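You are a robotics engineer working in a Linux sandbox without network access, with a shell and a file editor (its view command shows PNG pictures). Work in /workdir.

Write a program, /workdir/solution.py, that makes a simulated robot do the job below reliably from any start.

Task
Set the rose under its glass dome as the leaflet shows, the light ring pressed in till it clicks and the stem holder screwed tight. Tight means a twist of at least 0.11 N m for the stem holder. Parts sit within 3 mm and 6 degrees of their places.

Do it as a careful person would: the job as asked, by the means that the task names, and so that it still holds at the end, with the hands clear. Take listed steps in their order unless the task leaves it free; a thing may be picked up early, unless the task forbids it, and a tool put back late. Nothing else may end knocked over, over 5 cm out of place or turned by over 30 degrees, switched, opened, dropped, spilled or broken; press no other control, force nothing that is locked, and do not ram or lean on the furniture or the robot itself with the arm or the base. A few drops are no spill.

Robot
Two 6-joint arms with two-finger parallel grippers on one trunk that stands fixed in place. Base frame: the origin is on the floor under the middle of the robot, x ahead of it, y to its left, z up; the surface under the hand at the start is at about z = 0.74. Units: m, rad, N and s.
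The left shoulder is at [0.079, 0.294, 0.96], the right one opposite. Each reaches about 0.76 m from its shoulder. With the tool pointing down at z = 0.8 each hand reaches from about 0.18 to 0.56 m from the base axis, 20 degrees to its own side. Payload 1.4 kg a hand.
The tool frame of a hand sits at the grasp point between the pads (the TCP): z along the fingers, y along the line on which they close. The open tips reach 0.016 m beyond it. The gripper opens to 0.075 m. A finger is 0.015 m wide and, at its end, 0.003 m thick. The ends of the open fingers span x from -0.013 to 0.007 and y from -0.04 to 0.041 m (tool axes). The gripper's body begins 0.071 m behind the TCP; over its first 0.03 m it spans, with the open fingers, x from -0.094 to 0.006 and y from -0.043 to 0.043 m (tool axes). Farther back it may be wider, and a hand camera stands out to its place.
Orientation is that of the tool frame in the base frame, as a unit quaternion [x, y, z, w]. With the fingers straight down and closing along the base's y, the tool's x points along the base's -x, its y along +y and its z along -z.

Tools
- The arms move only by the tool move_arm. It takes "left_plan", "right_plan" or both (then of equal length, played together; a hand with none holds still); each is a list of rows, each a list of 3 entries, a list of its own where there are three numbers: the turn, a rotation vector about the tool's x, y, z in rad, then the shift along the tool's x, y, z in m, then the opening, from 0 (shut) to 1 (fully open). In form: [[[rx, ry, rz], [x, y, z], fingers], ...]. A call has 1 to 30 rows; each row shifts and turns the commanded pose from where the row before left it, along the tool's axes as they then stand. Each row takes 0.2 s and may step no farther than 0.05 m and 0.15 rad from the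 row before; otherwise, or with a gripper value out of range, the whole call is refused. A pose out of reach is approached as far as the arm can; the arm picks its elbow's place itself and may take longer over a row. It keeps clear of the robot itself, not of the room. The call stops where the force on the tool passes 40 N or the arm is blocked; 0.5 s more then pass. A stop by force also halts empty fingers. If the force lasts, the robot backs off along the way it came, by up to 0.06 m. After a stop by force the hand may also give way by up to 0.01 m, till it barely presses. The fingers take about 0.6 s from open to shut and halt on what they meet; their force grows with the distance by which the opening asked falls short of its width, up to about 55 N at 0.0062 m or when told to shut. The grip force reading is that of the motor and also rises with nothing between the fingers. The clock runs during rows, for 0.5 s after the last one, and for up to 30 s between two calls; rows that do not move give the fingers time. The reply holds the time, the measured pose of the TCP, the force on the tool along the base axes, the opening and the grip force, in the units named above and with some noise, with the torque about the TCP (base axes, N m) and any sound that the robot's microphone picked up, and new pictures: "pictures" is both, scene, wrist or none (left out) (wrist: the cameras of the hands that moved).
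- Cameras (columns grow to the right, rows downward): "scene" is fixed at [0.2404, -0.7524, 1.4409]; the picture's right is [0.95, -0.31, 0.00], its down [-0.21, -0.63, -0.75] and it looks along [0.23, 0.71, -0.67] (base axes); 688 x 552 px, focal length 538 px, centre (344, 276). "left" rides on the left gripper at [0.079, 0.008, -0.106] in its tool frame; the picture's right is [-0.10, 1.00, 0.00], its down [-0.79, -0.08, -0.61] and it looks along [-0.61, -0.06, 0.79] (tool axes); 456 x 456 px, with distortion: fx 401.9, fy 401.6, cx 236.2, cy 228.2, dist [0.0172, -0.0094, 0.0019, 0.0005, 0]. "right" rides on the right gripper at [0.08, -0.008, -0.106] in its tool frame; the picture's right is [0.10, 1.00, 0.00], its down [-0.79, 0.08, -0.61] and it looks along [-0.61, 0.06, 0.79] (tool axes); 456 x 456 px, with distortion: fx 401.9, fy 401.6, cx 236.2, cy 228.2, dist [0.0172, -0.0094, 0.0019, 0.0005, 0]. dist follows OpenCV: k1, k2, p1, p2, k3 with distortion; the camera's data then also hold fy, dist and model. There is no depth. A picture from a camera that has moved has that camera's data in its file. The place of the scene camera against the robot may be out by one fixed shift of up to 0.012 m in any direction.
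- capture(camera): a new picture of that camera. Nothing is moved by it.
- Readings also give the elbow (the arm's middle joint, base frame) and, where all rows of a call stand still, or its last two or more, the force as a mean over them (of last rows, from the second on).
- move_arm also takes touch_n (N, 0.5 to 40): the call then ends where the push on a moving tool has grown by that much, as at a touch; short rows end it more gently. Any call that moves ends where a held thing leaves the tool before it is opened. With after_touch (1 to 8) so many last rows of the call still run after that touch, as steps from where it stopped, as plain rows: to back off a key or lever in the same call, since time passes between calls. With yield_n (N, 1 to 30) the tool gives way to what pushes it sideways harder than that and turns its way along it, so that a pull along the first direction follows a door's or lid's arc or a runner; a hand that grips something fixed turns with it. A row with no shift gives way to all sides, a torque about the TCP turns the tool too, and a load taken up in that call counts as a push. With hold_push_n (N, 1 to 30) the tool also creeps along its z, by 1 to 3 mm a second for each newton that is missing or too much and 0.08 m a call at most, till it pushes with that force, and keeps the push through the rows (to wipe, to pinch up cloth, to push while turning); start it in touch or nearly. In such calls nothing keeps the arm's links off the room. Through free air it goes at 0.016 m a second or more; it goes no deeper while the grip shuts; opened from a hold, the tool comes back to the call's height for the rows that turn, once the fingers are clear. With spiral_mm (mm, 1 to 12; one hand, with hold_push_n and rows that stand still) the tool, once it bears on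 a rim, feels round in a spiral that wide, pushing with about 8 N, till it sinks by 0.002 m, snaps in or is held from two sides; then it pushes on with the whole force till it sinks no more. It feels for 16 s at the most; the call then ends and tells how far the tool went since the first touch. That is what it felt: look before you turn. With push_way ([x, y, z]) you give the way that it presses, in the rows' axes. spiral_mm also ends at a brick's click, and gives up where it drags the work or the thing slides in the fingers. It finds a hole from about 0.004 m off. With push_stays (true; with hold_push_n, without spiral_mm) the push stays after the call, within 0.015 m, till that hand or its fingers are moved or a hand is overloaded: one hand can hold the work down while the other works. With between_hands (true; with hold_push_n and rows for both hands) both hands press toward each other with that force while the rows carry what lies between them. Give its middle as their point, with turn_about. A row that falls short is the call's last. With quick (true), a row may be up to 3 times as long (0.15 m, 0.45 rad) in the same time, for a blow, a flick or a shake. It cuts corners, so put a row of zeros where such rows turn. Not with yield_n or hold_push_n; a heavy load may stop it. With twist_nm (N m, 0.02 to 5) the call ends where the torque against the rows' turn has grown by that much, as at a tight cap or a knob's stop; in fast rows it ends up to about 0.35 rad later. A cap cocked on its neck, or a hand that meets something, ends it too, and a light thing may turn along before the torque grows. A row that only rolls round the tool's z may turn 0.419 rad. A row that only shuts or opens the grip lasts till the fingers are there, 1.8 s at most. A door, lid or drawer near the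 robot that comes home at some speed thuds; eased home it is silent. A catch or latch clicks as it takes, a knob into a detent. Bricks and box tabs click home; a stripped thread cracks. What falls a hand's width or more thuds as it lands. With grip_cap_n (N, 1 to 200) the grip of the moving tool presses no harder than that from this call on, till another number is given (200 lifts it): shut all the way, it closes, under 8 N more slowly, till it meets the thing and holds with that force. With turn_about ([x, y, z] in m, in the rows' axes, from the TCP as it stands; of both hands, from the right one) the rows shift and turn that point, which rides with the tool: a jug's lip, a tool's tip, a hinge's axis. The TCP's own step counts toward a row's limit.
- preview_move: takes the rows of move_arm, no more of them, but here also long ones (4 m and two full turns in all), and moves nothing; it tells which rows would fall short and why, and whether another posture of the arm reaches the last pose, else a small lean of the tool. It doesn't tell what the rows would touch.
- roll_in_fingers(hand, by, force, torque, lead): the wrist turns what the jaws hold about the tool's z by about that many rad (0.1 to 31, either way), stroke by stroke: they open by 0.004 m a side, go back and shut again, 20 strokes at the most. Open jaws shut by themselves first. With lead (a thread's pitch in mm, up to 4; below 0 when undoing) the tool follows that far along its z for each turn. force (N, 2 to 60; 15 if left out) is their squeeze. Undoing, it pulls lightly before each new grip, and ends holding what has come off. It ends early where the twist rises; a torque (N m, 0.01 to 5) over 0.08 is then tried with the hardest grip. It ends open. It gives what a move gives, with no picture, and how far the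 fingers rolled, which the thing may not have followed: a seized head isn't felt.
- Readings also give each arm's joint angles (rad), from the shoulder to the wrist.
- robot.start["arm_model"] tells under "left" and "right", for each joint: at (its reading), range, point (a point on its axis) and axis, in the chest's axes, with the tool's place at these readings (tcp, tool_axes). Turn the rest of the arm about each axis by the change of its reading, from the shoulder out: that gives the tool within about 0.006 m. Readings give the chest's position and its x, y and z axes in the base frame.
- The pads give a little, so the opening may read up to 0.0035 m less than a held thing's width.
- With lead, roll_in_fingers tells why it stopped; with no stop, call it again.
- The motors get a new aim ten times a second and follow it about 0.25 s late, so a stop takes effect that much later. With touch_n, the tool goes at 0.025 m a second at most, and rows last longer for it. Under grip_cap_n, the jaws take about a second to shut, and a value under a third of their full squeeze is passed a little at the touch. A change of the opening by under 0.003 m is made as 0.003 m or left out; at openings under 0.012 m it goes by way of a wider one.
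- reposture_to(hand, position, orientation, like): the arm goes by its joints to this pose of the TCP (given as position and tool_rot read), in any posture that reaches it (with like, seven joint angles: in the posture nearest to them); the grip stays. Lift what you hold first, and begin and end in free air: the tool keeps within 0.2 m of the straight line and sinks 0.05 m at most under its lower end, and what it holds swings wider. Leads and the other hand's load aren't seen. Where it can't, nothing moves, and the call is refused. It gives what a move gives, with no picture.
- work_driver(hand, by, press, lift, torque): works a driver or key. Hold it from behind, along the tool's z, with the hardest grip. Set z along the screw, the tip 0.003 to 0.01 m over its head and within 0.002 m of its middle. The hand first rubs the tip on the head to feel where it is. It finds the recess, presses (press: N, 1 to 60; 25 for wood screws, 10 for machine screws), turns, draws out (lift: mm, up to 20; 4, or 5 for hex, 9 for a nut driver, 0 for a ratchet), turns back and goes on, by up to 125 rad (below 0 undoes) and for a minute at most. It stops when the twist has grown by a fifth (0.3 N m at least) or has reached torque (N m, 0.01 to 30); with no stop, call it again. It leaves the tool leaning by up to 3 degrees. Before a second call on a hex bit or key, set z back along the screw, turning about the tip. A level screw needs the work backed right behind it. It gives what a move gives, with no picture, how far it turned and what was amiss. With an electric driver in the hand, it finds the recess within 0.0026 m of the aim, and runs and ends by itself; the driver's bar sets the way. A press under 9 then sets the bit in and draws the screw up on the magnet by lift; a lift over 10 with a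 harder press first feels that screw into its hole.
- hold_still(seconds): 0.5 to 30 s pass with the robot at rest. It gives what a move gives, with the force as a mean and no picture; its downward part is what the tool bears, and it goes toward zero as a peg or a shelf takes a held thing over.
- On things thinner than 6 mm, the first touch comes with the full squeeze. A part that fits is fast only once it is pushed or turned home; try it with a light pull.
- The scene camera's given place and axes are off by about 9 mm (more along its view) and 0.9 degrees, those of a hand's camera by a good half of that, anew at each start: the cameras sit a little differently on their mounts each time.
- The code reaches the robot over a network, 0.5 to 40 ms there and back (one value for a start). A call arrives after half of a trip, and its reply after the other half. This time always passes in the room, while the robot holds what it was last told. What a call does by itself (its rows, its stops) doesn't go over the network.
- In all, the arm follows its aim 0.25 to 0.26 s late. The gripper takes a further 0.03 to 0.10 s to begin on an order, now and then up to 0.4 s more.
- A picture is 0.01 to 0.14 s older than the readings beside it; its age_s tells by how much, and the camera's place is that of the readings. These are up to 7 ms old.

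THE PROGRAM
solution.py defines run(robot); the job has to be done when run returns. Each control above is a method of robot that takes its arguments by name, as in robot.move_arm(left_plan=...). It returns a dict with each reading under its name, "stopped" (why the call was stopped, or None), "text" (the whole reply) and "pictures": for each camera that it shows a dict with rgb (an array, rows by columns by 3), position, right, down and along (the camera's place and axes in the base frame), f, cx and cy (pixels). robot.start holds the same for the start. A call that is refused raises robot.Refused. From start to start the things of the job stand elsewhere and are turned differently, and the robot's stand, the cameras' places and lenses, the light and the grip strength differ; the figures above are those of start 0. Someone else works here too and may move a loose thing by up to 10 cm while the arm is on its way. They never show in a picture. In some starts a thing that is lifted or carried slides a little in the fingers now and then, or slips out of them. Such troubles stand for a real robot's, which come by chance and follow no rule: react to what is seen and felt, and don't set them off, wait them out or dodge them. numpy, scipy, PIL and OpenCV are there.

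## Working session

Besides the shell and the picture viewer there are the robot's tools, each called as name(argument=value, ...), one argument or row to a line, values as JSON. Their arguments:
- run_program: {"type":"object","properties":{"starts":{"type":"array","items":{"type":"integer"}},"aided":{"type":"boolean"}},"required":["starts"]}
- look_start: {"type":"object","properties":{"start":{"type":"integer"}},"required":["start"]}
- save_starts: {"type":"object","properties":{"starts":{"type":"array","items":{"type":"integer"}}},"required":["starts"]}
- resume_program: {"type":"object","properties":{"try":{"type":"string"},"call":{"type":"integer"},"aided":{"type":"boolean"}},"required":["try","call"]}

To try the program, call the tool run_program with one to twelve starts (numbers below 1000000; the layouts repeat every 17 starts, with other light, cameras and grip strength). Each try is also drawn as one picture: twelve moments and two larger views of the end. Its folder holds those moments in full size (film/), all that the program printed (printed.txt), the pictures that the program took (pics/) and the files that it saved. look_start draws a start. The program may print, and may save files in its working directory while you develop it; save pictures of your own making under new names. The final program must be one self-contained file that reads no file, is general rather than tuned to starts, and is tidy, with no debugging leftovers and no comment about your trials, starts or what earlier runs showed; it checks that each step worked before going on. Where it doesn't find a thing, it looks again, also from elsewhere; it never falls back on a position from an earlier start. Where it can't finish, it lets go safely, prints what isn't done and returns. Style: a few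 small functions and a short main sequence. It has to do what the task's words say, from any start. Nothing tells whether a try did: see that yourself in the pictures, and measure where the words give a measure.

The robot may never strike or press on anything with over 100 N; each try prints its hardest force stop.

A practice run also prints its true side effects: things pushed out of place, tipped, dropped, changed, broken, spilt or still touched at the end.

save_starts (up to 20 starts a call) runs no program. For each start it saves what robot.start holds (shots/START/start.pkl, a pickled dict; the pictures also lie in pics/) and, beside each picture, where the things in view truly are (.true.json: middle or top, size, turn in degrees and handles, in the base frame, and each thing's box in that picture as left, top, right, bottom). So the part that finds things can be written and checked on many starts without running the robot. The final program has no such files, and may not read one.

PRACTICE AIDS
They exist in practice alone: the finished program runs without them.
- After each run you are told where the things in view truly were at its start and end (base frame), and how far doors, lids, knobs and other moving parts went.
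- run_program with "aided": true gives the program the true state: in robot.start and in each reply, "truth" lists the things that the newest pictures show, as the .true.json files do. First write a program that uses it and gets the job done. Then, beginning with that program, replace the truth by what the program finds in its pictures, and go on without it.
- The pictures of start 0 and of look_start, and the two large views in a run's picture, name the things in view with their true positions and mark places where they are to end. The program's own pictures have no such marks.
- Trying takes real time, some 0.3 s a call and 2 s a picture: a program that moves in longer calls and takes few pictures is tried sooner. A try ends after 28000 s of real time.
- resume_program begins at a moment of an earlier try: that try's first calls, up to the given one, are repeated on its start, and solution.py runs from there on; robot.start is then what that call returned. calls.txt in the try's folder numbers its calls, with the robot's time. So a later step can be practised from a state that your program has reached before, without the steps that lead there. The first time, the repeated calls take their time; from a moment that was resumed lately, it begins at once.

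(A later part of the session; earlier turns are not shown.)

```bash
cd /workdir && cat src/c_hand.py src/d_shapes.py
```

```text
# ---------------------------------------------------------------- hands

STROKE = 0.075
CAMERA = {"left": nudge([0.0794, 0.0078, -0.1071, -0.4968, -0.5476, 1.6017]),
          "right": nudge([0.0798, -0.0078, -0.1061, -0.5338, -0.4839, 1.4167])}
FINGERTIP = np.array([[7, 0, 16], [7, 2.7, 16], [-3.9, 0, 16], [-16.4, 0, 2.1], [-30.3, 0, -19.3],
                      [7, 7.4, -10.1], [7, 0, -30]]) / 1000
FINGER = np.vstack([FINGERTIP, np.array([[-70, 0, -66], [7, 0, -66], [7, 20, -42], [7, 25, -66]]) / 1000])
BALL = lathe((0, -1), (0.71, -0.71), (1, 0), (0.71, 0.71), (0, 1), n=8) * 1000

# Balls (x, y, z, radius) that cover a finger, the rest of the hand and the forearm.
FINGER_BALLS = np.array([[4, 1.5, 13, 3], [-2, 1.5, 12, 3], [3, 3, 0, 4], [-13, 3, 0, 4], [2, 4, -15, 5],
                         [-26, 4, -18, 5], [-1, 8, -35, 9], [-44, 6, -37, 7], [-2, 16, -55, 9],
                         [-65, 8, -52, 9]]) / 1000
HAND_BALLS = np.array([[x, y, -82, 18] for x in (-80, -44, -8) for y in (-29, 0, 29)]
                      + [[-44, 0, z, 33] for z in (-115, -150, -180)]
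                      + [[20, 0, -120, 10], [50, 0, -120, 10], [87, -6, -116, 19], [87, 6, -116, 19]]) / 1000
FOREARM_BALLS = np.array([[x, 0, 60 * min(1, x / 80), 40] for x in (0, 60, 120, 180, 245)]) / 1000


def both_fingers(points, width):
    left = points + np.eye(points.shape[1])[1] * width / 2
    return left, left * (1, -1, 1, 1)[:points.shape[1]]


class Hand:
    """One arm. `trim` holds its joint offsets, the shift of its base and that of its camera."""

    def __init__(self, robot, name):
        self.robot, self.name, self.side = robot, name, 1 if name == "left" else -1
        self.trim, self.opening, self.other, self.load, self.finger_sights = np.zeros(15), 1.0, None, None, []
        self.heard = []
        self.note(robot.start)
        self.aim = self.first = self.q

    def note(self, reply):
        self.reply = reply
        rotation = Rotation.from_quat(reply[self.name + "_tool_rot"]).as_matrix()
        self.q = joints_for(self.side, pose(rotation, reply[self.name + "_position"]))
        self.width = reply[self.name + "_gripper_width"]
        self.force = np.array(reply[self.name + "_contact_force"])
        self.heard += [reply["heard"]] if reply.get("heard") else []

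    def frames(self, q, trim=None):
        """Where the joints and the tool truly are at the readings q."""
        trim = self.trim if trim is None else trim
        return at(*trim[6:9]) @ links(self.side, q + trim[:6] + sag(self.side, q))

    def camera(self, q, trim=None):
        trim = self.trim if trim is None else trim
        return self.frames(q, trim)[6] @ CAMERA[self.name] @ nudge(trim[9:])

    @property
    def pose(self):
        return self.frames(self.q)[6]

    def solve(self, T):
        """The readings at which the tool truly is at T, and how much room the joints then have."""
        true = joints_for(self.side, at(*-self.trim[6:9]) @ T)
        q = true - self.trim[:6]
        q = q - sag(self.side, q)
        return q, np.minimum(joint_room(true), joint_room(q))

    def balls(self, q, width):
        """Centres and radii of balls that cover the arm; the four at the fingertips come first."""
        hand = np.vstack([np.stack(both_fingers(FINGER_BALLS, width), 1).reshape(-1, 4), HAND_BALLS])
        frames = self.frames(q)
        centres = np.concatenate([apply(frames[6], hand[:, :3]), apply(frames[2], FOREARM_BALLS[:, :3])], -2)
        return centres, np.r_[hand[:, 3], FOREARM_BALLS[:, 3]]

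    def rows_to(self, q, pace):
        """Rows that take the aim straight through joint space to q."""
        count = int(np.ceil(max(np.abs(q - self.aim).sum() / 0.14, 1)))
        while True:
            poses = links(self.side, np.linspace(self.aim, q, count + 1))[6]
            steps = inv(poses[:-1]) @ poses[1:]
            if norm(steps[:, :3, 3], axis=1).max() <= pace:
                self.aim = q
                return [[step[3:].tolist(), step[:3].tolist(), self.opening] for step in map(step_of, steps)]
            count += 1

    def play(self, rows, rest=2, **options):
        rows = rows + [[[0, 0, 0], [0, 0, 0], self.opening]] * rest
        for first in range(0, len(rows), 30):
            self.note(self.robot.move_arm(**{self.name + "_plan": rows[first:first + 30]}, **options))
            self.other.note(self.reply)
            if self.reply["stopped"] or "out of reach" in self.reply["text"]:
                self.aim = self.q.copy()
                raise Trouble(self.reply["stopped"] or f"out of the {self.name} arm's reach")

    def follow(self, path, pace=0.035, rest=2):
        """Run through a list of joint readings."""
        self.play([row for q in path for row in self.rows_to(q, pace)], rest)

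    def line(self, start, end):
        """Joint readings along the straight way between two poses."""
        step = step_of(inv(start) @ end)
        count = int(max(norm(step[:3]) / 0.015, norm(step[3:]) / 0.1)) + 1
        path, room = self.solve(np.array([start @ nudge(step * (k + 1) / count) for k in range(count)]))
        if room.min() < 0:
            raise Trouble(f"out of the {self.name} arm's reach")
        return path

    def settle(self, T, within=0.001):
        """Work off what friction in the joints leaves of the way to T."""
        goal = self.line(T, T)[0]
        for k in range(12):
            miss = T[:3, 3] - self.pose[:3, 3]
            if k < 4 and norm(step_of(inv(self.pose) @ T)[3:]) > 0.012:
                self.follow([self.aim + 0.8 * (goal - self.q)], rest=0)
            elif norm(miss) > within:
                self.shift(0.6 * miss)

    def slide(self, T, pace=0.02, within=0.001):
        """Go straight to T."""
        self.follow(self.line(self.pose, T), pace)
        self.settle(T, within)

    def rise(self, height):
        """Go straight up, so far or as far as the arm can."""
        heights = np.linspace(0, height, 9)
        barred = self.solve(at(z=heights) @ self.pose)[1] < 0.01
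        self.slide(at(z=heights[np.argmax(np.r_[barred[1:], True])]) @ self.pose, within=0.003)

    def advance(self, start, end, **options):
        """Move the aim by the short way from one pose to another."""
        here, there = self.solve(np.array([start, end]))[0]
        self.play(self.rows_to(self.aim + there - here, 0.02), 0, **options)

    def shift(self, way):
        self.advance(self.pose, at(*way) @ self.pose)

    def lower(self, T, push=7.0, guided=0.0):
        """Go down to T in small steps until the tool is there, pushes with so many newtons or bends the wrist.

        The readings steer it, but for the last stretch, on which a seat guides it. Gives the height that is left.
        """
        start, forces = self.pose, [self.force[2]] * 2
        for _ in range(90):
            aside, height = (T - self.pose)[:2, 3], (self.pose - T)[2, 3]
            bent = norm(step_of(self.pose @ inv(start))[3:5])
            felt = np.array(forces[-2:]) - np.median(forces[:6])
            if height < 0.0005 or felt.min() > push or felt[1] > 2 * push or bent > 0.022:
                break
            steered = height > guided
            step = np.clip(min(abs(height - guided), height) / 4, 0.001, 0.003 if steered else 0.002)
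            if steered and norm(aside) > 0.0009 + (height - guided) / 5:
                step = 0.0003
            self.shift(np.r_[0.45 * steered * aside, -step])
            forces.append(self.force[2])
            trace(self, T, step)
        return height

    def open(self, width):
        self.opening = float(np.clip(width / STROKE, 0, 1))
        self.play([], 4)

    def shut(self, force):
        self.opening = 0.0
        self.play([], 8, grip_cap_n=force)

    def pinch(self, width):
        """Hold a soft thing without squashing it: close to a width, anew until the fingers come to rest at it."""
        asked = width - 0.0003
        for _ in range(12):
            self.opening = asked / STROKE
            for _ in range(2):
                with suppress(Trouble):  # the thing gives way at the touch, which reads as losing it
                    self.play([], 4, grip_cap_n=200)
            if abs(self.width - width) < 0.0006:
                return
            asked -= 0.25 * (self.width - width)
            self.open(width + 0.008)
        raise Trouble("the fingers do not come to rest at the width asked")

    def look(self):
        return View(self, self.robot.capture(camera=self.name)["pictures"][self.name])

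    def look_from(self, q):
        self.follow([q])
        return self.look()


# ---------------------------------------------------------------- the things on the table

def leaf(x_side, y_side):
    base, tip = np.array([9.4, 4.1, 1.6]), np.array([35.7, 15.9, 6.2])
    widths = ((0, 0.3), (0.15, 0.75), (0.38, 1), (0.6, 0.85), (0.8, 0.48), (1, 0))
    return np.array([base + (tip - base) * along + np.multiply(edge, wide) for along, wide in widths
                     for edge in ((-4.2, 9.4, 1.8), (4.2, -9.4, 1.8))]) * (x_side, y_side, 1) / 1000


class Place:
    """A spot on the table where a thing may be, how sure that is, and the sightings of it."""

    def __init__(self, spot, rest, belief=0.0):
        self.spot, self.rest, self.belief, self.sightings = level(spot), rest, belief, []


class Thing:
    """Something that is recognised by its shape; the first piece's material is what it is sought by.

    `rests` are the ways in which it can lie on the table, each a pose and the turn about the
    vertical, in degrees, after which it looks the same again. `stand` is what it stands in there.
    A thing that is held or built in has a `carrier` and a pose `offset` from it.
    """

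    def __init__(self, name, shape, *rests, stand=()):
        self.name, self.shape, self.rests, self.stand = name, shape, rests, list(stand)
        self.places, self.carrier, self.offset, self.last_seen = [], None, None, at(0.45, 0, TABLE)
        self.grip, self.fitter, self.done = None, None, False
        self.corners = np.vstack([corners for _, corners in shape])
        lying = np.vstack([corners for _, corners in self.lying(rests[0])])
        self.radius, self.height = norm(lying[:, :2], axis=1).max(), lying[:, 2].max()

    @property
    def place(self):
        return max(self.places, key=lambda place: place.belief, default=None)

    @property
    def known(self):
        return bool(self.carrier or self.places and self.place.belief > 40)

    @property
    def pose(self):
        if self.carrier:
            return self.carrier.pose @ self.offset
        return self.place.spot @ self.place.rest[0] if self.places else self.last_seen

    def forget(self):
        self.last_seen, self.carrier, self.places = self.pose, None, []

    def in_sight(self):
        """The shape, less the foot that is sunk in a stand or a slot."""
        sunk = 0.008 if self.stand and not isinstance(self.carrier, Hand) else 0
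        return [(material, np.maximum(corners, (-1, -1, sunk))) for material, corners in self.shape]

    def lying(self, rest):
        """The shape as it rests on the table."""
        return [(material, apply(rest[0], corners)) for material, corners in self.in_sight()] + self.stand

    def solids(self):
        return [apply(self.pose, corners) for _, corners in self.shape]

    def stand_solids(self):
        return [apply(self.place.spot, corners) for _, corners in self.stand if self.places]


def level(T):
    """The pose on the table's top that lies under T and faces the same way."""
    return at(T[0, 3], T[1, 3], TABLE) @ rz(heading(T[:3, 0]))


def make_things():
    upright = np.eye(4)
    cap = [(47.85 * np.cos(a), 99.6 + 41.6 * np.sin(a)) for a in np.linspace(0, 1.4, 7)]
    bloom = (8.7, 47), (16, 51), (19.9, 57), (21.3, 64), (19.4, 72), (16.6, 79), (9.7, 84)
    plate = (18.5, 0), (20, 2), (20, 22), (16, 27)
    things = [
        Thing("plinth", [("marble", lathe((68, 4), (68, 26), (66.8, 27.3), n=72)),
                         ("groove", lathe((46.65, 26.8), n=72)),
                         ("brass", block((-23.3, 23.3), (-60.4, -51.7), (27.3, 35.7))),
                         ("brass", lathe((2.6, 30), (2.6, 52.5), (1.6, 53.5), n=16))], (upright, 360)),
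        Thing("dome", [("brass", lathe((10.6, 151.9), (10.6, 162.4), (6.9, 165))),
                       ("brass", lathe((10.5, 137.4), (10.5, 141.4))), ("brass", lathe((4.6, 141), (4.6, 152), n=16)),
                       ("glass", lathe((47.85, 0), *cap, n=48))], (upright, 0)),
        Thing("ring", [("black", lathe((29.1, 0), (29.1, 11.8), n=48))], (upright, 0)),
        Thing("moss", [("green", lathe((18.9, 0), (18.9, 20.1), (15.2, 24)))], (upright, 0)),
        Thing("sprig", [("green", lathe((10.5, 0), (10.5, 14.8)))]
              + [("green", leaf(x, y)) for x in (1, -1) for y in (1, -1)], (upright, 180)),
        Thing("rose", [("red", lathe(*bloom, n=24)), ("green", lathe((1, 0), (2.5, 3), (3, 36), n=16)),
                       ("green", lathe((3, 36), (7, 44), (10, 49), n=16))],
              (at(z=0.021) @ ry(np.pi / 2) @ at(z=-0.065), 360)),
        Thing("holder", [("brass", lathe((12.9, 0), (12.9, 10.7))), ("brass", lathe((6.8, 10.7), (6.8, 33.9)))],
              (at(z=0.0118) @ ry(radians(104.5)) @ at(z=-0.014), 360), (upright, 0)),
        Thing("plate", [("brass", np.vstack([block((-half, half), (-1.5, 1.5), (z,)) for half, z in plate]))],
              (at(z=0.012), 180), stand=[("oak", block((-35, 35), (-25, 25), (0, 20)))]),
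        Thing("rose block", [("hole", lathe((4, 30), n=12)), ("oak", block((-30, 30), (-30, 30), (0, 30)))],
              (upright, 90))]
    return {thing.name: thing for thing in things}


def blobs(view, shape):
    """Places on the table at which a patch of a shape's colour has about the right size."""
    material = shape[0][0]
    corners = np.vstack([corners for kind, corners in shape if kind == material])
    mask = cv2.morphologyEx(view.shows(material), cv2.MORPH_CLOSE, disc(2)) * view.clear
    _, _, stats, centres = cv2.connectedComponentsWithStats(mask)
    for area, uv in zip(stats[1:, 4], centres[1:]):
        point = view.on_level(uv, TABLE + corners[:, 2].mean())
        if area > 10 and norm(point - view.pose[:3, 3]) < 0.6 and norm(point[:2]) < 0.9:
            outlines = view.project(apply(at(*point[:2], TABLE) @ rz(around(45)[:4]), corners)).astype(np.float32)
            areas = [cv2.contourArea(cv2.convexHull(points)) for points in outlines]
            if 0.2 * min(areas) < area < 1.7 * max(areas):
                yield point[:2]


def rough_spot(view, shape, point, radius, period):
    """The spot near a point at which the inside of a shape best falls on its colours."""
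    shifts = np.linspace(-0.25, 0.25, 5) * radius
    x, y, yaw = combinations(shifts, shifts, radians(np.arange(0, max(period, 1), 10)))
    spots = at(point[0] + x, point[1] + y, TABLE) @ rz(yaw)
    score = -np.hypot(x, y)
    for material, corners in shape:
        if material not in ("groove", "glass"):
            inner = corners[::len(corners) // 20 + 1] * 0.8 + corners.mean(0) * 0.2
            uv = view.project(apply(spots, inner))
            score = score + np.where(view.sees(uv), sample(view.shows(material), uv), 0.4).mean(1)
    return spots[score.argmax()]


def track(view, thing, others, slack=2.0):
    """Weigh a thing's possible places by a view; the fit of the likeliest, if the view confirms it.

    slack is how far off the camera may be, in mm.
    """
    def fit_at(spot, rest):
        near = norm(spot[:2, 3] - view.pose[:2, 3])
        hiding = [solid for other in others if other.name != "dome" for solid in other.solids()
                  if norm(solid[:, :2].mean(0) - view.pose[:2, 3]) < near or other.carrier is thing]
        spread = (10 + slack, 10 + slack, slack, slack / 4, slack / 4, 12 if rest[1] else 0.01)
        return Fit([view], thing.lying(rest), spot, spread, (14, 10, 6, 4, 3), hiding)

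    def confirms(fit):
        return fit.share > 0.55 and fit.count > 20 and fit.whole > 0.3

    fits = {place: fit_at(place.spot, place.rest) for place in thing.places}
    for rest in thing.rests:
        shape = thing.lying(rest)
        for point in blobs(view, shape):
            taken = [(other.pose, other.radius * 0.8) for other in others if not other.carrier]
            taken += [(fit.pose, thing.radius) for fit in fits.values() if confirms(fit) and fit.share > 0.9]
            if all(norm(T[:2, 3] - point) > radius for T, radius in taken):
                fit = fit_at(rough_spot(view, shape, point, thing.radius, rest[1]), rest)
                if confirms(fit):
                    same = [place for place in fits if place.rest is rest and alike(place, fit.pose, slack)]
                    if not same or fit.count > fits[same[0]].count:
                        fits[same[0] if same else Place(fit.pose, rest)] = fit
    for place, fit in fits.items():
        rivals = [rival for rival in fits.values() if norm(rival.pose[:2, 3] - fit.pose[:2, 3]) < thing.radius]
        if confirms(fit) and all(fit.count * fit.share > 0.97 * rival.count * rival.share for rival in rivals):
            place.belief = min(place.belief + fit.count * fit.share ** 3, 300)
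            place.sightings.append(Sighting(view, fit, thing.radius))
            place.spot = level(fit.pose)
        elif fit.whole > 0.6:
            place.belief *= 0.25 if fit.share < 0.4 else 0.7
    ranked = sorted((place for place in fits if place.belief > 3), key=lambda place: -place.belief)
    thing.places = [place for k, place in enumerate(ranked)
                    if not any(better.rest is place.rest and alike(better, place.spot, 0) for better in ranked[:k])]
    if thing.known:
        thing.last_seen = thing.pose
    return fits[thing.place] if thing.places and confirms(fits[thing.place]) else None


def alike(place, spot, slack):
    """Whether a spot is the same as a place, but for the error of the camera."""
    period = radians(place.rest[1] or 1)
    turned = (heading(spot[:3, 0]) - heading(place.spot[:3, 0]) + period / 2) % period - period / 2
    return norm(spot[:2, 3] - place.spot[:2, 3]) < 0.014 + slack * 0.002 and abs(turned) < 0.3
```

```bash
cd /workdir && cat src/e_calib.py src/f_map.py
```

```text
# ---------------------------------------------------------------- calibration

TRIM_SPREAD = np.r_[radians([1, 1, 1, 4, 3, 3]), 0.02, 0.02, 0.015, 0.004, 0.004, 0.005, radians([0.3] * 3)]


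class Sighting:
    """A fitted pose in a camera's frame, with weights for how far it can be trusted."""

    def __init__(self, view, fit, radius):
        self.hand, self.q, self.seen = view.hand, view.q, inv(view.pose) @ fit.free
        ray = np.r_[inv(self.seen)[:3, 3], 0, 0, 0]
        floor = np.diag([0.0006] * 3 + [0.004] * 3) ** 2 + np.outer(ray, ray) * (norm(ray) / radius / 1500) ** 2
        self.weight = np.linalg.cholesky(inv(inv(fit.information + np.eye(6)) + floor)).T


def sight_fingers(view):
    """Note where the camera has the two fingertips."""
    view.clear[:] = 1
    shape = [("finger", tip) for tip in both_fingers(FINGERTIP, view.width)]
    fit = Fit([view], shape, view.hand.frames(view.q)[6], (5, 5, 5, 0.2, 0.2, 0.2), (30, 22, 14, 8, 5, 3, 3))
    if fit.count > 50:
        view.hand.finger_sights.append(Sighting(view, fit, 0.05))
    view.place()


def weighted_misses(errors, sightings, periods=None):
    """Shift and turn of each of some poses, weighted as its sighting says."""
    if periods is not None:
        errors = errors @ rz(-np.round(heading(errors[:, :3, 0]) / periods) * periods)
    steps = np.c_[errors[:, :3, 3], Rotation.from_matrix(errors[:, :3, :3]).as_rotvec()]
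    return np.einsum("nij,nj->ni", [sighting.weight for sighting in sightings], steps).ravel()


def calibrate(hands, places):
    """Find the trims of the hands, and the places, that best explain all sightings."""
    def misses(x):
        spots, out, priors = x[15 * len(hands):].reshape(-1, 3), [], []
        spots = at(spots[:, 0], spots[:, 1], TABLE) @ rz(spots[:, 2])
        for hand, trim in zip(hands, x[:15 * len(hands)].reshape(-1, 15)):
            pairs = [(k, s) for k, place in enumerate(places) for s in place.sightings if s.hand is hand]
            if pairs:
                index, sightings = map(list, zip(*pairs))
                seen = hand.camera(np.array([s.q for s in sightings]), trim) @ [s.seen for s in sightings]
                periods = radians([places[k].rest[1] or 1e-3 for k in index])
                out.append(weighted_misses(inv(seen) @ spots[index], sightings, periods))
            if hand.finger_sights:
                seen = CAMERA[hand.name] @ nudge(trim[9:]) @ [s.seen for s in hand.finger_sights]
                out.append(weighted_misses(inv(seen), hand.finger_sights))
            drift = hand.frames(hand.first, trim)[6] - links(hand.side, hand.first)[6]
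            priors += [trim / TRIM_SPREAD, drift[:3, 3] / 0.006]
        priors = np.concatenate(priors + [(x - start)[15 * len(hands):]])
        return np.concatenate(out + [priors]), len(priors)

    x = start = np.concatenate([hand.trim for hand in hands]
                               + [(*place.spot[:2, 3], heading(place.spot[:3, 0])) for place in places])
    for tolerance in (30, 6, 2.5):
        miss, firm = misses(x)
        slope = np.array([(misses(x + 1e-6 * e)[0] - miss) / 1e-6 for e in np.eye(len(x))]).T
        step = np.zeros(len(x))
        for _ in range(6):
            weight = 1 / (1 + ((miss + slope @ step) / tolerance) ** 2)
            weight[-firm:] = 1
            step = -np.linalg.solve(slope.T @ (slope * weight[:, None]), slope.T @ (weight * miss))
        x = x + step
    for hand, trim in zip(hands, x[:15 * len(hands)].reshape(-1, 15)):
        hand.trim = trim
    for place, (px, py, yaw) in zip(places, x[15 * len(hands):].reshape(-1, 3)):
        place.spot = at(px, py, TABLE) @ rz(yaw)


# ---------------------------------------------------------------- obstacles

CELL, CORNER, CELLS = 0.003, np.array([0.0, -0.75]), (330, 500)
GROUND = np.stack(np.meshgrid(*[CORNER[k] + CELL * np.arange(CELLS[k]) for k in (0, 1)], indexing="ij"), -1)


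def cells_of(points):
    """Column and row in the maps."""
    return ((points[..., :2] - CORNER) / CELL)[..., ::-1]


def read(image, points):
    column, row = np.moveaxis(np.round(cells_of(points)).astype(int), -1, 0)
    return image[..., np.clip(row, 0, CELLS[0] - 1), np.clip(column, 0, CELLS[1] - 1)]


def table_top(views):
    """Which cells lie on the table."""
    votes = np.zeros(CELLS)
    for view in views:
        uv = view.project(np.dstack([GROUND, np.full(CELLS, TABLE)]))
        votes += sample(view.shows("table") * view.clear, uv)
    bare = cv2.morphologyEx((votes > 0).astype(np.uint8), cv2.MORPH_OPEN, disc(4))
    _, labels, stats, _ = cv2.connectedComponentsWithStats(bare)
    top = np.zeros(CELLS, np.uint8)
    fill(top, np.argwhere(labels == 1 + stats[1:, 4].argmax())[:, ::-1], 1)
    return top


def backwards(top):
    """The way from the table's front edge to its back."""
    front = GROUND[top > 0][norm(GROUND[top > 0], axis=1).argmin()]
    return front / norm(front)


def clutter_heights(views, solids, top):
    """How high strange things stand on the table at the most, by carving away all that shows wood."""
    region = np.zeros(CELLS, np.uint8)
    fill(region, cells_of(np.vstack([GROUND[top > 0], GROUND[top > 0] + 0.3 * backwards(top)])), 1)
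    ballots = []
    for view in views:
        known = np.zeros_like(view.clear)
        for solid in solids + view.solids:
            if ((solid - view.pose[:3, 3]) @ view.pose[:3, 2]).min() > 0.02:
                fill(known, view.project(solid), 1)
        ballots.append(np.where(view.shows("wood"), -2.5, np.where(cv2.dilate(known, disc(5)), -0.01, 1)) * view.clear)
    heights, solid = np.zeros(CELLS, np.float32), cv2.erode(region, disc(3)) > 0
    levels = (0.006, 0.02, 0.035, 0.05, 0.07, 0.09, 0.12, 0.15, 0.19, 0.23, 0.28)
    for height, above in zip(levels, levels[1:]):
        points = np.c_[GROUND[solid], np.full(solid.sum(), TABLE + height)]
        solid[solid] = sum(sample(ballot, view.project(points)) for view, ballot in zip(views, ballots)) >= 0
        solid = cv2.morphologyEx(solid.astype(np.uint8), cv2.MORPH_OPEN, disc(2)) > 0
        heights[cv2.dilate(solid.astype(np.uint8), disc(1)) > 0] = TABLE + above
    return heights


class Obstacles:
    """A map of heights that tells how far points are from what stands on the table."""
    RINGS = (0, 1, 2, 3, 5, 7, 10, 14, 20, 28)

    def __init__(self, clutter, solids):
        heights = clutter.copy()
        heights[(GROUND[..., 0] < 0.163) & (np.abs(GROUND[..., 1]) < 0.43)] = 0.865
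        heights[norm(np.abs(GROUND) - shoulder(1)[:2], axis=-1) < 0.068] = 1.0
        for solid in solids:
            footprint = np.zeros(CELLS, np.uint8)
            fill(footprint, cells_of(solid), 1)
            heights = np.maximum(heights, footprint * np.float32(solid[:, 2].max()))
        layers = [heights]
        for grown in np.diff(self.RINGS):
            layers.append(cv2.dilate(layers[-1], disc(grown)))
        self.layers = np.array(layers)

    def distance(self, points):
        across = np.convolve(self.RINGS, (0.5, 0.5))[:-1] * CELL
        above = np.maximum(points[..., 2] - read(self.layers, points), 0)
        return np.minimum(np.hypot(across.reshape((-1,) + (1,) * (points.ndim - 1)), above).min(0), 0.09)
```

```bash
cd /workdir && cat src/g_bench.py
```

```text
# ---------------------------------------------------------------- looking and moving about

PARKED = np.array([0.6, -0.3, 0.4, -0.1, 0, 0])

# Tool poses of the first look round: outward turn of the arm, reach, height, tilt and roll.
STATIONS = [(15, 0.25, 0.98, 5, 0), (15, 0.37, 0.98, 15, -35), (0, 0.44, 0.98, 15, -35), (-15, 0.44, 0.98, 15, -35),
            (0, 0.44, 0.98, 15, 35), (0, 0.37, 0.98, 5, 35), (-15, 0.25, 0.98, 15, 70), (-15, 0.25, 0.98, 5, 105),
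            (-30, 0.37, 0.95, 15, 35), (-60, 0.25, 0.98, 15, 70), (0, 0.37, 0.98, 5, -105), (30, 0.25, 0.95, 5, -105)]


def station(hand, outward, reach, height, tilt, roll):
    return hand.solve(at(*shoulder(hand.side)[:2], height) @ rz(radians(outward) * hand.side) @ at(reach)
                      @ pointing(radians(roll) * hand.side, radians(tilt)))[0]


def parked(hand):
    return PARKED * (hand.side, 1, 1, 1, 1, 1)


def is_parked(hand):
    return np.abs(hand.q - parked(hand)).max() < 0.1


def postures_facing(hand, target, distances):
    """Joint readings at which a hand's camera has a point in sight, ahead of the fingers."""
    yaw, tilt, side, distance = combinations(around(15), radians(np.arange(-20, 51, 10)), radians([-20, 0, 20]), distances)
    facing = pointing(yaw, tilt) @ rx(side) @ CAMERA[hand.name]
    facing[:, :3, 3] = target
    q, room = hand.solve(facing @ at(0, 0.17 * distance, -distance) @ inv(CAMERA[hand.name]))
    return q[room > 0.08], distance[room > 0.08]


def gaps(hand, q, width, obstacles):
    """The free space round the fingers, and round the rest of an arm, at some joint readings."""
    centres, radii = hand.balls(q, width)
    free, height = obstacles.distance(centres), centres[..., 2] - TABLE
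    free[..., :20] += 0.003
    height[..., :4] += 0.005
    gap = np.minimum(free, height) - radii
    return gap[..., :20].min(-1), gap[..., 20:].min(-1)


def gap_to_arm(hand, points, radii=0):
    """The free space between an arm as it stands and each of some sets of points or balls."""
    centres, own = hand.balls(hand.q, hand.width)
    return ((cdist(points.reshape(-1, 3), centres) - own).min(1).reshape(points.shape[:-1]) - radii).min(-1)


def least_gap(hand, q, obstacles):
    return np.minimum(np.minimum(*gaps(hand, q, hand.width, obstacles)),
                      gap_to_arm(hand.other, *hand.balls(q, hand.width)) - 0.045)


def calibrate_hand(hand, views):
    """Calibrate a hand on the plinth, from some views and from more that it takes high above the table."""
    for view in views[1::3]:
        sight_fingers(view)
    calibrate([hand], [])
    plinth = make_things()["plinth"]
    for view in views:
        view.place()
        track(view, plinth, [], 20)
    for _ in range(3):
        q, distance = postures_facing(hand, plinth.pose[:3, 3] if plinth.places else (0.5, 0, TABLE),
                                      np.arange(0.25, 0.5, 0.03))
        centres, radii = hand.balls(q, STROKE)
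        high = ((centres[..., 2] - radii).min(1) > 0.925) & (norm(centres[..., :2], axis=-1).max(1) < 0.66)
        high &= (centres[:, :36, 0].min(1) > 0.17) & (q[:, 2] < 0.7)
        q, distance = q[high], distance[high]
        chosen, weighted = [distance.argmin()], q * (2, 1, 1, 1.5, 1.5, 1)
        for _ in range(5):
            chosen.append((cdist(weighted, weighted[chosen]).min(1) - 6 * distance).argmax())
        views += [hand.look_from(posture) for posture in sorted(q[chosen], key=lambda posture: posture[5])]
        sighted = [view for view in views[-6:] if track(view, plinth, [], 20)]
        if len(sighted) >= 4:
            calibrate([hand], [plinth.place])
            misses = [hand.camera(s.q) @ s.seen[:, 3] - plinth.pose[:, 3] for s in plinth.place.sightings]
            if np.percentile(norm(misses, axis=1), 70) < 0.005:
                return
            plinth.place.sightings, hand.trim[:9] = [], 0
    raise Trouble(f"the {hand.name} camera did not get a steady sight of the plinth")


class Bench:
    """Both hands, and all that is known about the table."""

    def __init__(self, robot):
        left, right = self.hands = Hand(robot, "left"), Hand(robot, "right")
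        left.other, right.other = right, left
        self.things = make_things()
        self.plinth, self.top, self.clutter = self.things["plinth"], np.zeros(CELLS), np.zeros(CELLS, np.float32)

    def survey(self):
        """Look over the table with each hand, calibrate both and map what stands there."""
        views = []
        for hand in self.hands:
            hand.other.follow([parked(hand.other)])
            own = [hand.look_from(station(hand, *where)) for where in STATIONS]
            calibrate_hand(hand, own)
            views += own
        for view in views:
            view.place()
        self.top = table_top(views)
        for view in views:
            self.study(view)
        calibrate(self.hands, [thing.place for thing in self.known()])
        for view in views:
            view.place()
        self.clutter = clutter_heights(views, self.solids(), self.top)

    def known(self, *without):
        return [thing for thing in self.things.values() if thing.known and thing not in without]

    def solids(self, *without):
        """All known things that no hand holds, and their stands."""
        return ([solid for thing in self.known(*without) if thing.carrier not in self.hands for solid in thing.solids()]
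                + [solid for thing in self.known() for solid in thing.stand_solids()])

    def obstacles(self, *without):
        return Obstacles(self.clutter, self.solids(*without))

    def study(self, view):
        """Bring the places of all loose things up to date; the plate stands with its face to the front."""
        for thing in self.things.values():
            if not thing.carrier:
                track(view, thing, self.known(thing))
        for place in self.things["plate"].places:
            if place.spot[:2, 1] @ backwards(self.top) < 0:
                place.spot = place.spot @ rz(np.pi)
        view.solids = self.solids()

    def travel(self, hand, goal):
        """Take an arm to some joint readings, rising and drawing back as far as things in the way ask for."""
        def corners(q):
            T = hand.frames(q)[6]
            up, back = combinations((0.03, 0.07, 0.12, 0.16), (0, 0.07, 0.14))
            raised, room = hand.solve(at(-back * np.cos(q[0]), -back * np.sin(q[0]), up) @ T)
            folded = [np.clip(q + np.multiply(k, (0, -1, 0.5, 0, 0, 0)), LOWEST + 0.1, HIGHEST - 0.1) for k in (0.3, 0.7)]
            return np.vstack([q, raised[room > 0.03], folded, np.r_[q[0], PARKED[1:]], np.r_[q[0], -0.3, -0.1, -0.1, 0, 0]])

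        def way(start, end, count):
            q = np.linspace(*np.broadcast_arrays(start, end), count)
            if not heavy:
                return q, 0
            tools = hand.frames(q)[6]
            upright = rz(heading((tools @ hand.load.offset)[..., :3, 0])) @ inv(hand.load.offset)
            upright[..., :3, 3] = tools[..., :3, 3]
            q, room = hand.solve(upright)
            return q, (room < 0.02).any(0)

        def cost(start, end, count):
            q, barred = way(start, end, count)
            gap, strain = least_gap(hand, q, obstacles) - barred, 0
            if hand.load:
                T = hand.frames(q)[6] @ hand.load.offset
                points = apply(T, hand.load.corners[::len(hand.load.corners) // 100 + 1])
                gap = np.minimum(gap, np.minimum(obstacles.distance(points), points[..., 2] - TABLE).min(-1))
                strain = (T[..., 2, 3] - TABLE).mean(0) * 6
            danger = np.maximum(1 - gap / 0.035, 0) ** 3 + 3 * (gap < 0.004)
            return norm((end - start) * (1, 1, 1, 0.6, 0.5, 0.3), axis=-1) + 4 * danger.max(0) + 8 * danger.mean(0) + strain, gap.min(0)

        obstacles, first, last, heavy = self.obstacles(), corners(hand.q), corners(goal), hand.load and hand.load.name in HEAVY
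        (out, _), (over, gap), (down, _) = cost(hand.q, first, 8), cost(first[:, None], last, 30), cost(last, goal, 8)
        i, j = np.unravel_index((0.4 * out[:, None] + over + 0.4 * down).argmin(), over.shape)
        if gap[i, j] <= 0:
            raise Trouble(f"no free way for the {hand.name} arm")
        for start, end in pairwise([hand.q] + [first[i]] * int(i > 0) + [last[j]] + [goal] * int(j > 0)):
            hand.follow(way(start, end, 2 + int(heavy and np.abs(end - start).sum() / 0.1 or 0))[0][1:], 0.02 if hand.load else 0.035)

    def park(self, hand):
        if not is_parked(hand):
            self.travel(hand, parked(hand))
        if not hand.load and hand.opening < 1:
            hand.open(STROKE)

    def viewpoint(self, hand, target, distance, shun=(), elevation=0.8):
        """Joint readings with a free sight of a point, from another side than the cameras at `shun`."""
        obstacles, (q, far) = self.obstacles(), postures_facing(hand, target, distance + np.arange(0, 0.2, 0.035))
        cameras = hand.camera(q)
        way = (cameras[:, :3, 3] - target) / norm(cameras[:, :3, 3] - target, axis=1, keepdims=True)
        sight = target + way[:, None] * np.linspace(0.05, distance, 12)[:, None]
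        score = 60 * (np.minimum(gap_to_arm(hand.other, sight), 0.025) + np.minimum(obstacles.distance(sight).min(1), 0.01)) - 4 * far
        score -= np.abs(np.arcsin(way[:, 2]) - elevation) + 0.1 * np.abs(q[:, 4:]).sum(1) + 0.7 * np.abs(cameras[:, 2, 0])
        for eye in shun:
            score -= 2.5 * (way @ (eye - target) / norm(eye - target)) ** 4
        free = (least_gap(hand, q, obstacles) > 0.03) & (gap_to_arm(hand.other, *hand.balls(q, hand.width)) > 0.085)
        if not free.any():
            raise Trouble(f"no viewpoint for the {hand.name} camera")
        return q[free][score[free].argmax()]

    def look_at(self, hand, target, distance=0.24, **wishes):
        self.travel(hand, self.viewpoint(hand, target, distance, **wishes))
        return hand.look()

    def find(self, thing):
        """Search the table for a thing, from changing sides, beginning where it was last seen."""
        spots = GROUND[25::50, 25::50][self.top[25::50, 25::50] > 0]
        spots = spots[cdist(spots, [shoulder(1)[:2], shoulder(-1)[:2]]).min(1) < 0.72]
        last, eyes = thing.last_seen[:2, 3], []
        for k, spot in enumerate([last] * 3 + sorted(spots, key=lambda spot: norm(spot - last))[:14]):
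            if thing.known:
                return
            spot = thing.pose[:2, 3] if thing.places and k % 3 else spot
            hand = self.hands[int(spot[1] < 0.15 * (-1) ** k)]
            with suppress(Trouble):
                self.park(hand.other)
                view = self.look_at(hand, np.r_[spot, TABLE + 0.7 * thing.height], 0.27, shun=eyes[-3:], elevation=1.0)
                eyes.append(view.pose[:3, 3])
                self.study(view)
        if not thing.known:
            raise Trouble(f"the {thing.name} is nowhere to be seen")

    def confirm(self, thing):
        """Look whether a loose thing still stands where it was seen, and find it if not."""
        if thing.known and not thing.carrier:
            hand = self.hands[int(thing.pose[1, 3] < 0)]
            with suppress(Trouble):
                self.park(hand.other)
                view = self.look_at(hand, thing.pose[:3, 3] + (0, 0, 0.7 * thing.height), 0.27)
                thing.place.belief = 39
                self.study(view)
        self.find(thing)
```

```bash
cd /workdir && cat src/h_plan.py
```

```text
# ---------------------------------------------------------------- choosing grips and ways

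class Grip:
    """A tool pose on a part: the pads close on its axis at a height, from a yaw and with a tilt,
    and the tips reach `depth` beyond it; it may be rolled, or set off along the yaw (mm and degrees)."""

    def __init__(self, height, width, opening, yaw, tilt, merit=1.0, depth=5, roll=0, ahead=0):
        self.pose = (rz(radians(yaw)) @ at(ahead / 1000, 0, height / 1000) @ pointing(0, radians(tilt))
                     @ rz(radians(roll)) @ at(-0.002, 0, depth / 1000 - 0.016))
        self.width, self.opening, self.merit = width / 1000, opening / 1000, merit


class Handling:
    """How a part is handled: the turn in degrees that leaves it the same, the squeeze, its seat on
    the plinth, the heights above that (mm) at which it is lined up, and its grips. `push` is the force
    at which it counts as caught; a part with a `gap` is held at that width."""

    def __init__(self, period, force, seat, stages, grips, push=4, gap=0.0):
        self.turns, self.force, self.seat, self.grips = rz(around(period)), force, seat, grips
        self.push, self.gap = push, gap
        *self.stages, self.entry, self.proud = np.array(stages) / 1000
        self.lift = max(self.stages[0], 0.03)
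        self.stages = [height for height in self.stages if height < 0.1]


def easy(tilt, best=10):
    return 1 - abs(tilt - best) / 120


TILTS = (-15, 0, 15, 25, 35, 42, 47, 52)
HEAVY, SOFT = ("plinth", "dome"), ("moss", "sprig", "rose")
HANDLING = {
    "plinth": Handling(360, 55, None, (30, 0, 0),
                       [Grip(44, 5, 30, yaw, tilt, easy(2 * tilt, 0)) for yaw in range(0, 360, 20) for tilt in (0, 15, 30, 42, 52)]),
    "ring": Handling(15, 15, at(z=0.024), (42, 4, 1), [Grip(10, 58, 75, 0, tilt, easy(tilt)) for tilt in TILTS]),
    "moss": Handling(15, 4, at(z=0.024), (43, 29, 0), [Grip(19, 38, 56, 0, tilt, easy(tilt)) for tilt in TILTS]),
    "holder": Handling(15, 30, at(z=0.048), (22, 5, 4),
                       [Grip(25, 13.5, 36, 0, tilt, 0.5 if tilt else 1) for tilt in (0, 30, -33, -40, 48, 55, 62, 70, 85, 105)]
                       + [Grip(6, 25.8, 44, 0, tilt, 0.45) for tilt in (-70, -90, -105, -125, 125, 140, 150)]
                       + [Grip(6, 25.8, 46, 0, 140, 0.15, roll=roll) for roll in (-30, 30)]
                       + [Grip(17, 34, 50, 0, tilt, 0.15, 3, roll) for tilt in (95, 110) for roll in (-90, 90)]),
    "sprig": Handling(180, 9, at(z=0.059), (36, 23, 0),
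                      [Grip(13, 20.7, 42, yaw, tilt, easy(tilt) * (1 if min(yaw, 180 - yaw) < 25 else 0.5))
                       for yaw in range(0, 180, 20) for tilt in TILTS], gap=0.0199),
    "rose": Handling(15, 4, at(z=0.060), (38, 22, 0),
                     [Grip(62, 40, 62, 0, tilt, easy(abs(tilt), 62)) for tilt in (-110, -90, -70, -55, -45, 50, 56, 62, 68, 74, 90, 110, 130)]),
    "dome": Handling(15, 55, at(z=0.021), (152, 64, 18, 8, 0),
                     [Grip(158, 21, 50, 0, tilt, easy(tilt, 50), 6 + tilt / 10) for tilt in (20, 30, 40, 50, 60, 70)]),
    "plate": Handling(360, 15, at(0, -0.056, 0.029), (24, 7, 0),
                      [Grip(19, 40, 54, 90, tilt) for tilt in (48, 54)]
                      + [Grip(21, 3, 10, yaw, -47, 0.5, ahead=13) for yaw in (0, 180)], push=8)}
STEEPEST = {"holder": 0.1, "sprig": 0.75}  # the most that a grip may be tilted to seat these parts
FLANGE_GRIP = Grip(9, 25.8, 50, 0, 0)


def ease(hand, thing, poses, grip, obstacles):
    """How well a hand can hold a thing at and above some poses, for each of its turns: 0 to 1."""
    handling = HANDLING[thing.name]
    tools = poses[..., None, :, :] @ handling.turns @ grip.pose
    score = np.maximum(1 - np.abs(tools[..., 2, 1]) * (1.8 if thing.name == "rose" else 3.5), 0)
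    for height in (0, handling.lift):
        q, room = hand.solve(at(z=height) @ tools[score > 0])
        marks = np.clip((room - 0.02) / 0.3, 0, 1) * (1 - 0.12 * np.abs(q[:, 4:]).sum(1))
        fingers, rest = gaps(hand, q[marks > 0], grip.opening, obstacles)
        fingers += 0.01 * (thing.name == "plate")  # its grips clear the dome by less than the map can tell
        marks[marks > 0] *= np.clip(fingers / 0.008, 0, 1) ** 0.7 * np.clip((rest - 0.002) / 0.025, 0, 1) ** 0.7
        score[score > 0] = np.minimum(score[score > 0], marks)
    return score


def access(bench, thing, *without):
    """How well a thing could be taken with the best grip, if some others were out of the way."""
    obstacles = bench.obstacles(thing, *without)
    return max(grip.merit * ease(hand, thing, thing.pose, grip, obstacles).max()
               for hand in bench.hands for grip in HANDLING[thing.name].grips)


def free_spots(bench, thing, step):
    """Spots on the table where a thing fits, and how roomy they are: 0 to 1."""
    bare = (bench.obstacles(thing).layers[0] == 0) & (bench.top > 0)
    spare = cv2.distanceTransform(bare.astype(np.uint8), cv2.DIST_L2, 5)[::step, ::step] * CELL - thing.radius
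    spots = GROUND[::step, ::step]
    reach = np.minimum(*[norm(spots - shoulder(side)[:2], axis=-1) for side in (1, -1)])
    good = (spare > 0.008) & (reach < 0.58) & (np.abs(spots[..., 1]) < 0.45)
    return at(*spots[good].T, TABLE), np.minimum(spare[good] / 0.03, 1)


def stopovers(bench, thing):
    """Where a thing can be put down on its way: the pose it is let go in, the one it ends in, and their merit."""
    if thing.stand:
        home = (thing.place.spot @ thing.place.rest[0])[None]
        return home, home, np.ones(1)
    spots, merit = free_spots(bench, thing, 9)
    best = np.argsort(0.5 * norm(spots[:, :2, 3] - (0.38, 0), axis=1) - merit)[:80:2]
    let_go, ends, merits = [], [], []
    for rest, period in thing.rests:
        tipped = thing.name == "holder" and not period
        for yaw in radians(np.arange(0, 360 if tipped else max(period, 1), 30)):
            ends.append(spots[best] @ rz(yaw) @ rest)
            let_go.append(ends[-1] @ at(z=0.0034) @ ry(0.26) if tipped else ends[-1])
            merits.append(merit[best])
    return np.concatenate(let_go), np.concatenate(ends), np.concatenate(merits)


def plan(bench, thing, goals):
    """The next move of a thing towards any of some poses, by way of the table if need be.

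    Gives the hand, the grip, the poses at which the thing is taken and let go, and whether that is a goal.
    """
    handling, obstacles = HANDLING[thing.name], bench.obstacles(thing)
    if thing.carrier in bench.hands:
        options, taking = [(thing.carrier, thing.grip)], np.ones((1, 1))
    else:
        options = [(hand, grip) for hand in bench.hands for grip in handling.grips]
        taking = np.array([grip.merit * ease(hand, thing, thing.pose, grip, obstacles) for hand, grip in options])

    def seating(options):
        return np.array([ease(hand, thing, goals, grip, obstacles).max(-1) * (np.pi - lean(grip.pose) < STEEPEST.get(thing.name, 4))
                         for hand, grip in options])

    targets, worth = goals, seating(options)
    if (taking.max(1) * worth.max(1)).max() < 0.06 and not thing.stand:
        let_go, ends, merit = stopovers(bench, thing)
        everyone = [(hand, grip) for hand in bench.hands for grip in handling.grips]
        putting = np.array([ease(hand, thing, let_go, grip, obstacles).max(-1) for hand, grip in everyone]) * merit
        picking = np.array([ease(hand, thing, ends, grip, obstacles).max(-1) * grip.merit for hand, grip in everyone])
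        onward = last = seating(everyone).max(1)
        for _ in range(2):
            value = putting * 0.15 * (picking * onward[:, None]).max(0)
            onward = np.maximum(last, value.max(1))
        targets, worth = np.concatenate([goals, let_go]), np.c_[worth, value[[everyone.index(o) for o in options]]]
    total = taking.max(1)[:, None] * worth
    if not total.any():
        raise Trouble(f"no way to move the {thing.name}")
    k, target = np.unravel_index(total.argmax(), total.shape)
    hand, grip = options[k]
    landing = targets[target] @ handling.turns[ease(hand, thing, targets[target], grip, obstacles).argmax()]
    return hand, grip, thing.pose @ handling.turns[taking[k].argmax()], landing, target < len(goals)


ORDER = ["ring", "moss", "holder", "sprig", "rose", "dome", "plate"]


def choose_site(bench):
    """Poses for the plinth at which the hands can best fit all the parts, the nearer the better."""
    plinth, (spots, merit) = bench.plinth, free_spots(bench, bench.plinth, 5)
    spots, merit = np.concatenate([[at(*plinth.pose[:3, 3])], spots]), np.r_[1, merit]
    farther = cdist(spots[:, :2, 3], [shoulder(1)[:2], shoulder(-1)[:2]]).max(1)
    merit *= np.exp(-2 * norm(spots[:, :3, 3] - plinth.pose[:3, 3], axis=1) - 7 * np.maximum(farther - 0.48, 0))
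    yaws = heading(plinth.pose[:3, 0]) + around(15)
    score = merit[:, None] * (0.85 + 0.15 * np.cos(around(15)))
    for name in ("holder", "plate", "dome", "rose", "ring", "moss"):
        best = np.argsort(-score.max(1))[:400 if name == "holder" else 60]
        spots, score, part, handling = spots[best], score[best], bench.things[name], HANDLING[name]
        obstacles = bench.obstacles(plinth, *[bench.things[other] for other in ORDER[:ORDER.index(name) + 1]])
        seats = spots[:, None] @ rz(yaws if name == "plate" else yaws[:1]) @ handling.seat
        marks = 0
        for hand in bench.hands:
            for grip in handling.grips[:1 if name == "holder" else None]:
                taking = grip.merit * ease(hand, part, part.pose, grip, obstacles).max()
                if name == "holder":
                    marks = np.maximum(marks, ease(hand, part, seats, grip, obstacles).mean(-1) ** 1.5)
                elif taking or name != "plate":
                    marks = np.maximum(marks, max(taking, 0.08 * (name != "plate")) * ease(hand, part, seats, grip, obstacles).max(-1))
        score = score * marks
    if not score.any():
        raise Trouble("no room for the plinth within reach")
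    k, yaw = np.nonzero(score > 0.85 * score.max())
    return spots[k] @ rz(yaws[yaw])
```

```bash
cd /workdir && cat src/i_work.py
```

```text
# ---------------------------------------------------------------- handling the parts

def measure(views, thing, guess, spread, extra=(), behind=(), reaches=(14, 10, 6, 4, 3, 3)):
    """Fit a thing near a guess; the spread is along and about the base's axes. Soft things give in a grip."""
    frame, shaped, give = at(*apply(guess, thing.corners.mean(0))), guess, 0
    if thing.name in SOFT and isinstance(thing.carrier, Hand):
        squeeze = thing.grip.pose @ np.diag([0, 1, 0, 0]) @ inv(thing.grip.pose)
        shaped = guess @ (np.eye(4) + min(thing.carrier.width / thing.grip.width - 1, 0) * squeeze)
        give = 0.05 * inv(frame) @ guess @ squeeze @ inv(guess) @ frame
    shape = [(material, apply(inv(frame) @ shaped, corners)) for material, corners in thing.in_sight() + list(extra)]
    fit = Fit(views, shape, frame, spread, reaches, behind, give)
    fit.pose, fit.drawn = fit.pose @ inv(frame) @ guess, fit.drawn @ inv(frame) @ shaped
    return fit


def check_hold(hand, seen=True):
    """Make sure that the fingers are as far apart as what they hold is wide."""
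    thing = hand.load
    narrowest = max(thing.grip.width - (0.007 if thing.name in SOFT else 0.003), 0.001)
    if not (seen and narrowest < hand.width < thing.grip.width + 0.003):
        thing.last_seen, thing.carrier, hand.load = thing.pose, None, None
        raise Trouble(f"the {thing.name} is not in the fingers")


def review_hold(hand):
    """See how a thing lies in the fingers now."""
    check_hold(hand)
    thing, view = hand.load, hand.look()
    fit = measure([view], thing, thing.pose, (2, 2, 2, 2, 2, 8 if thing.name in SOFT else 1.5), reaches=(30, 20, 14, 10, 6, 4, 3, 3))
    note(thing.name + " in hand", view, fit, thing.pose)
    if fit.count > 25 and fit.share > 0.4:
        thing.offset = inv(hand.pose) @ fit.pose
    check_hold(hand, fit.count > 15 or not HANDLING[thing.name].gap)


def locate(bench, hand, thing, guess):
    """Make sure of where a thing lies, with the camera of the hand that is over it."""
    if thing.carrier:
        turned = inv(thing.pose) @ guess
        sight_part(bench, thing, hand)
        return thing.pose @ turned
    view = hand.look()
    stand = [(material, apply(inv(guess) @ thing.place.spot, corners)) for material, corners in thing.stand]
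    fit = measure([view], thing, guess, (5, 5, 2, 0.3, 0.3, 5), stand)
    note(thing.name, view, fit, guess)
    if fit.share < 0.5 or fit.count < 25 or norm((fit.pose - guess) @ np.r_[thing.corners.mean(0), 1]) > 0.012:
        thing.forget()
        bench.study(view)
        raise Trouble(f"the {thing.name} is not where it was seen")
    return fit.pose


def pick(bench, thing, hand, grip, source):
    """Come over a thing, make sure of where it is, and lift it."""
    handling = HANDLING[thing.name]
    rise = handling.lift if thing.carrier else 0.03
    bench.park(hand.other)
    hand.open(grip.opening)
    hover = at(z=0.035) @ source @ grip.pose
    bench.travel(hand, hand.solve(hover)[0])
    hand.settle(hover, 0.002)
    source = locate(bench, hand, thing, source)
    hand.slide(at(z=0.02) @ source @ grip.pose)
    hand.lower(source @ grip.pose)
    if handling.gap and not thing.carrier:
        hand.pinch(handling.gap)
    else:
        hand.shut(handling.force)
    offset = inv(hand.pose) @ source
    thing.offset = at(y=-(offset @ grip.pose)[1, 3]) @ offset
    thing.carrier, thing.grip, hand.load = hand, grip, thing
    thing.places = thing.places if thing.stand else []
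    note_grip(hand)
    check_hold(hand)
    hand.rise(rise)
    (review_hold if handling.gap else check_hold)(hand)


def set_down(bench, thing, landing):
    """Put what a hand holds on the table."""
    hand = thing.carrier
    bench.park(hand.other)
    bench.travel(hand, hand.solve(at(z=0.025) @ landing @ inv(thing.offset))[0])
    review_hold(hand)
    hand.slide(at(z=0.012) @ landing @ inv(thing.offset))
    hand.lower(at(z=-0.001) @ landing @ inv(thing.offset), 12 if thing.name in HEAVY else 5)
    rest = min(thing.rests, key=lambda rest: abs(lean(rest[0]) - lean(landing)))
    spot = at(*apply(thing.pose, inv(rest[0])[:3, 3])) @ rz(heading(thing.pose[:3, 2] if rest[0][2, 2] < 0.5 else thing.pose[:3, 0]))
    hand.open(thing.grip.opening)
    thing.last_seen, thing.carrier, hand.load = thing.pose, None, None
    hand.rise(0.035)
    thing.places = thing.places or [Place(spot, rest, 45)]
    bench.study(hand.look())


def put_aside(bench, thing):
    """Put what a hand holds down wherever that is easy."""
    spots, _, merit = stopovers(bench, thing)
    marks = ease(thing.carrier, thing, spots, thing.grip, bench.obstacles(thing)) * merit[:, None]
    if not marks.any():
        raise Trouble(f"no room to put down the {thing.name}")
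    k, turned = np.unravel_index(marks.argmax(), marks.shape)
    set_down(bench, thing, spots[k] @ HANDLING[thing.name].turns[turned])


def draw_nearer(bench, thing):
    """Set the shut fingertips, held flat, on a thing that no grip reaches, and slide it towards the arm."""
    hand = min(bench.hands, key=lambda hand: norm(shoulder(hand.side) - thing.pose[:3, 3]))
    body, obstacles = thing.solids()[0], bench.obstacles(thing)
    inward = heading(shoulder(hand.side) - body.mean(0))
    tools = at(*body[:, :2].mean(0), body[:, 2].max()) @ pointing(inward + np.pi, 1.06) @ rz([-1.5, 1.5]) @ at(-0.002, 0, -0.013)
    q, room = hand.solve(tools)
    ease_of_reach = np.minimum(room, 10 * gaps(hand, q, 0, obstacles)[1])
    if ease_of_reach.max() < 0.02:
        raise Trouble(f"the {thing.name} is out of reach")
    ways = np.array([(np.cos(a), np.sin(a), 0) for a in inward + radians([0, -15, 15, -30, 30, -45, 45])])
    swept = thing.corners[::5] @ thing.pose[:3, :3].T + thing.pose[:3, 3] + ways[:, None, None] * [[[0.025]], [[0.05]], [[0.075]]]
    way = ways[np.minimum(obstacles.distance(swept).min((1, 2)), 0.012).argmax()]
    touch = tools[ease_of_reach.argmax()]
    bench.park(hand.other)
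    hand.open(0)
    bench.travel(hand, hand.solve(at(z=0.03) @ touch)[0])
    hand.settle(at(z=0.03) @ touch, 0.002)
    touch = at(*(locate(bench, hand, thing, thing.pose) - thing.pose)[:3, 3]) @ touch
    hand.lower(at(z=-0.008) @ touch, 2.5)
    start = hand.pose
    for k in range(15):
        hand.advance(at(*0.005 * k * way) @ start, at(*0.005 * (k + 1) * way) @ start)
    hand.rise(0.035)
    thing.last_seen, thing.places = at(*0.07 * way) @ thing.pose, []


def make_reachable(bench, thing):
    """Move the part that keeps the hands from a thing, or else the thing itself."""
    loose = [other for other in bench.known(thing) if other.name in ORDER[:-1] and not other.carrier and access(bench, other) > 0.02]
    blocker = max(loose, key=lambda other: access(bench, thing, other), default=None)
    if not blocker or access(bench, thing, blocker) < 0.03:
        return draw_nearer(bench, thing)
    spots, merit = free_spots(bench, blocker, 5)
    for other, distance in ((thing, 0.25), (bench.plinth, 0.22)):
        merit *= np.minimum(norm(spots[:, :3, 3] - other.pose[:3, 3], axis=1) / distance, 1) ** 3
    best = np.argsort(norm(spots[:, :3, 3] - blocker.pose[:3, 3], axis=1) - merit)[:15]
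    set_down(bench, blocker, bring(bench, blocker, spots[best] @ pose(blocker.place.spot[:3, :3], (0, 0, 0)) @ blocker.place.rest[0]))


def bring(bench, thing, goals):
    """Get a thing into a hand that can take it to one of some poses; gives that pose."""
    for _ in range(10):
        bench.find(thing)
        if thing.carrier not in bench.hands and access(bench, thing) < 0.02:
            log("unreachable", thing.name)
            make_reachable(bench, thing)
            continue
        hand, grip, source, landing, final = plan(bench, thing, goals)
        log("plan", thing.name, hand.name, HANDLING[thing.name].grips.index(grip), np.degrees(np.pi - lean(grip.pose)).round(), landing[:2, 3], final)
        if not hand.load:
            pick(bench, thing, hand, grip, source)
        elif final:
            return landing
        else:
            set_down(bench, thing, landing)
    raise Trouble(f"the {thing.name} could not be brought near")
```

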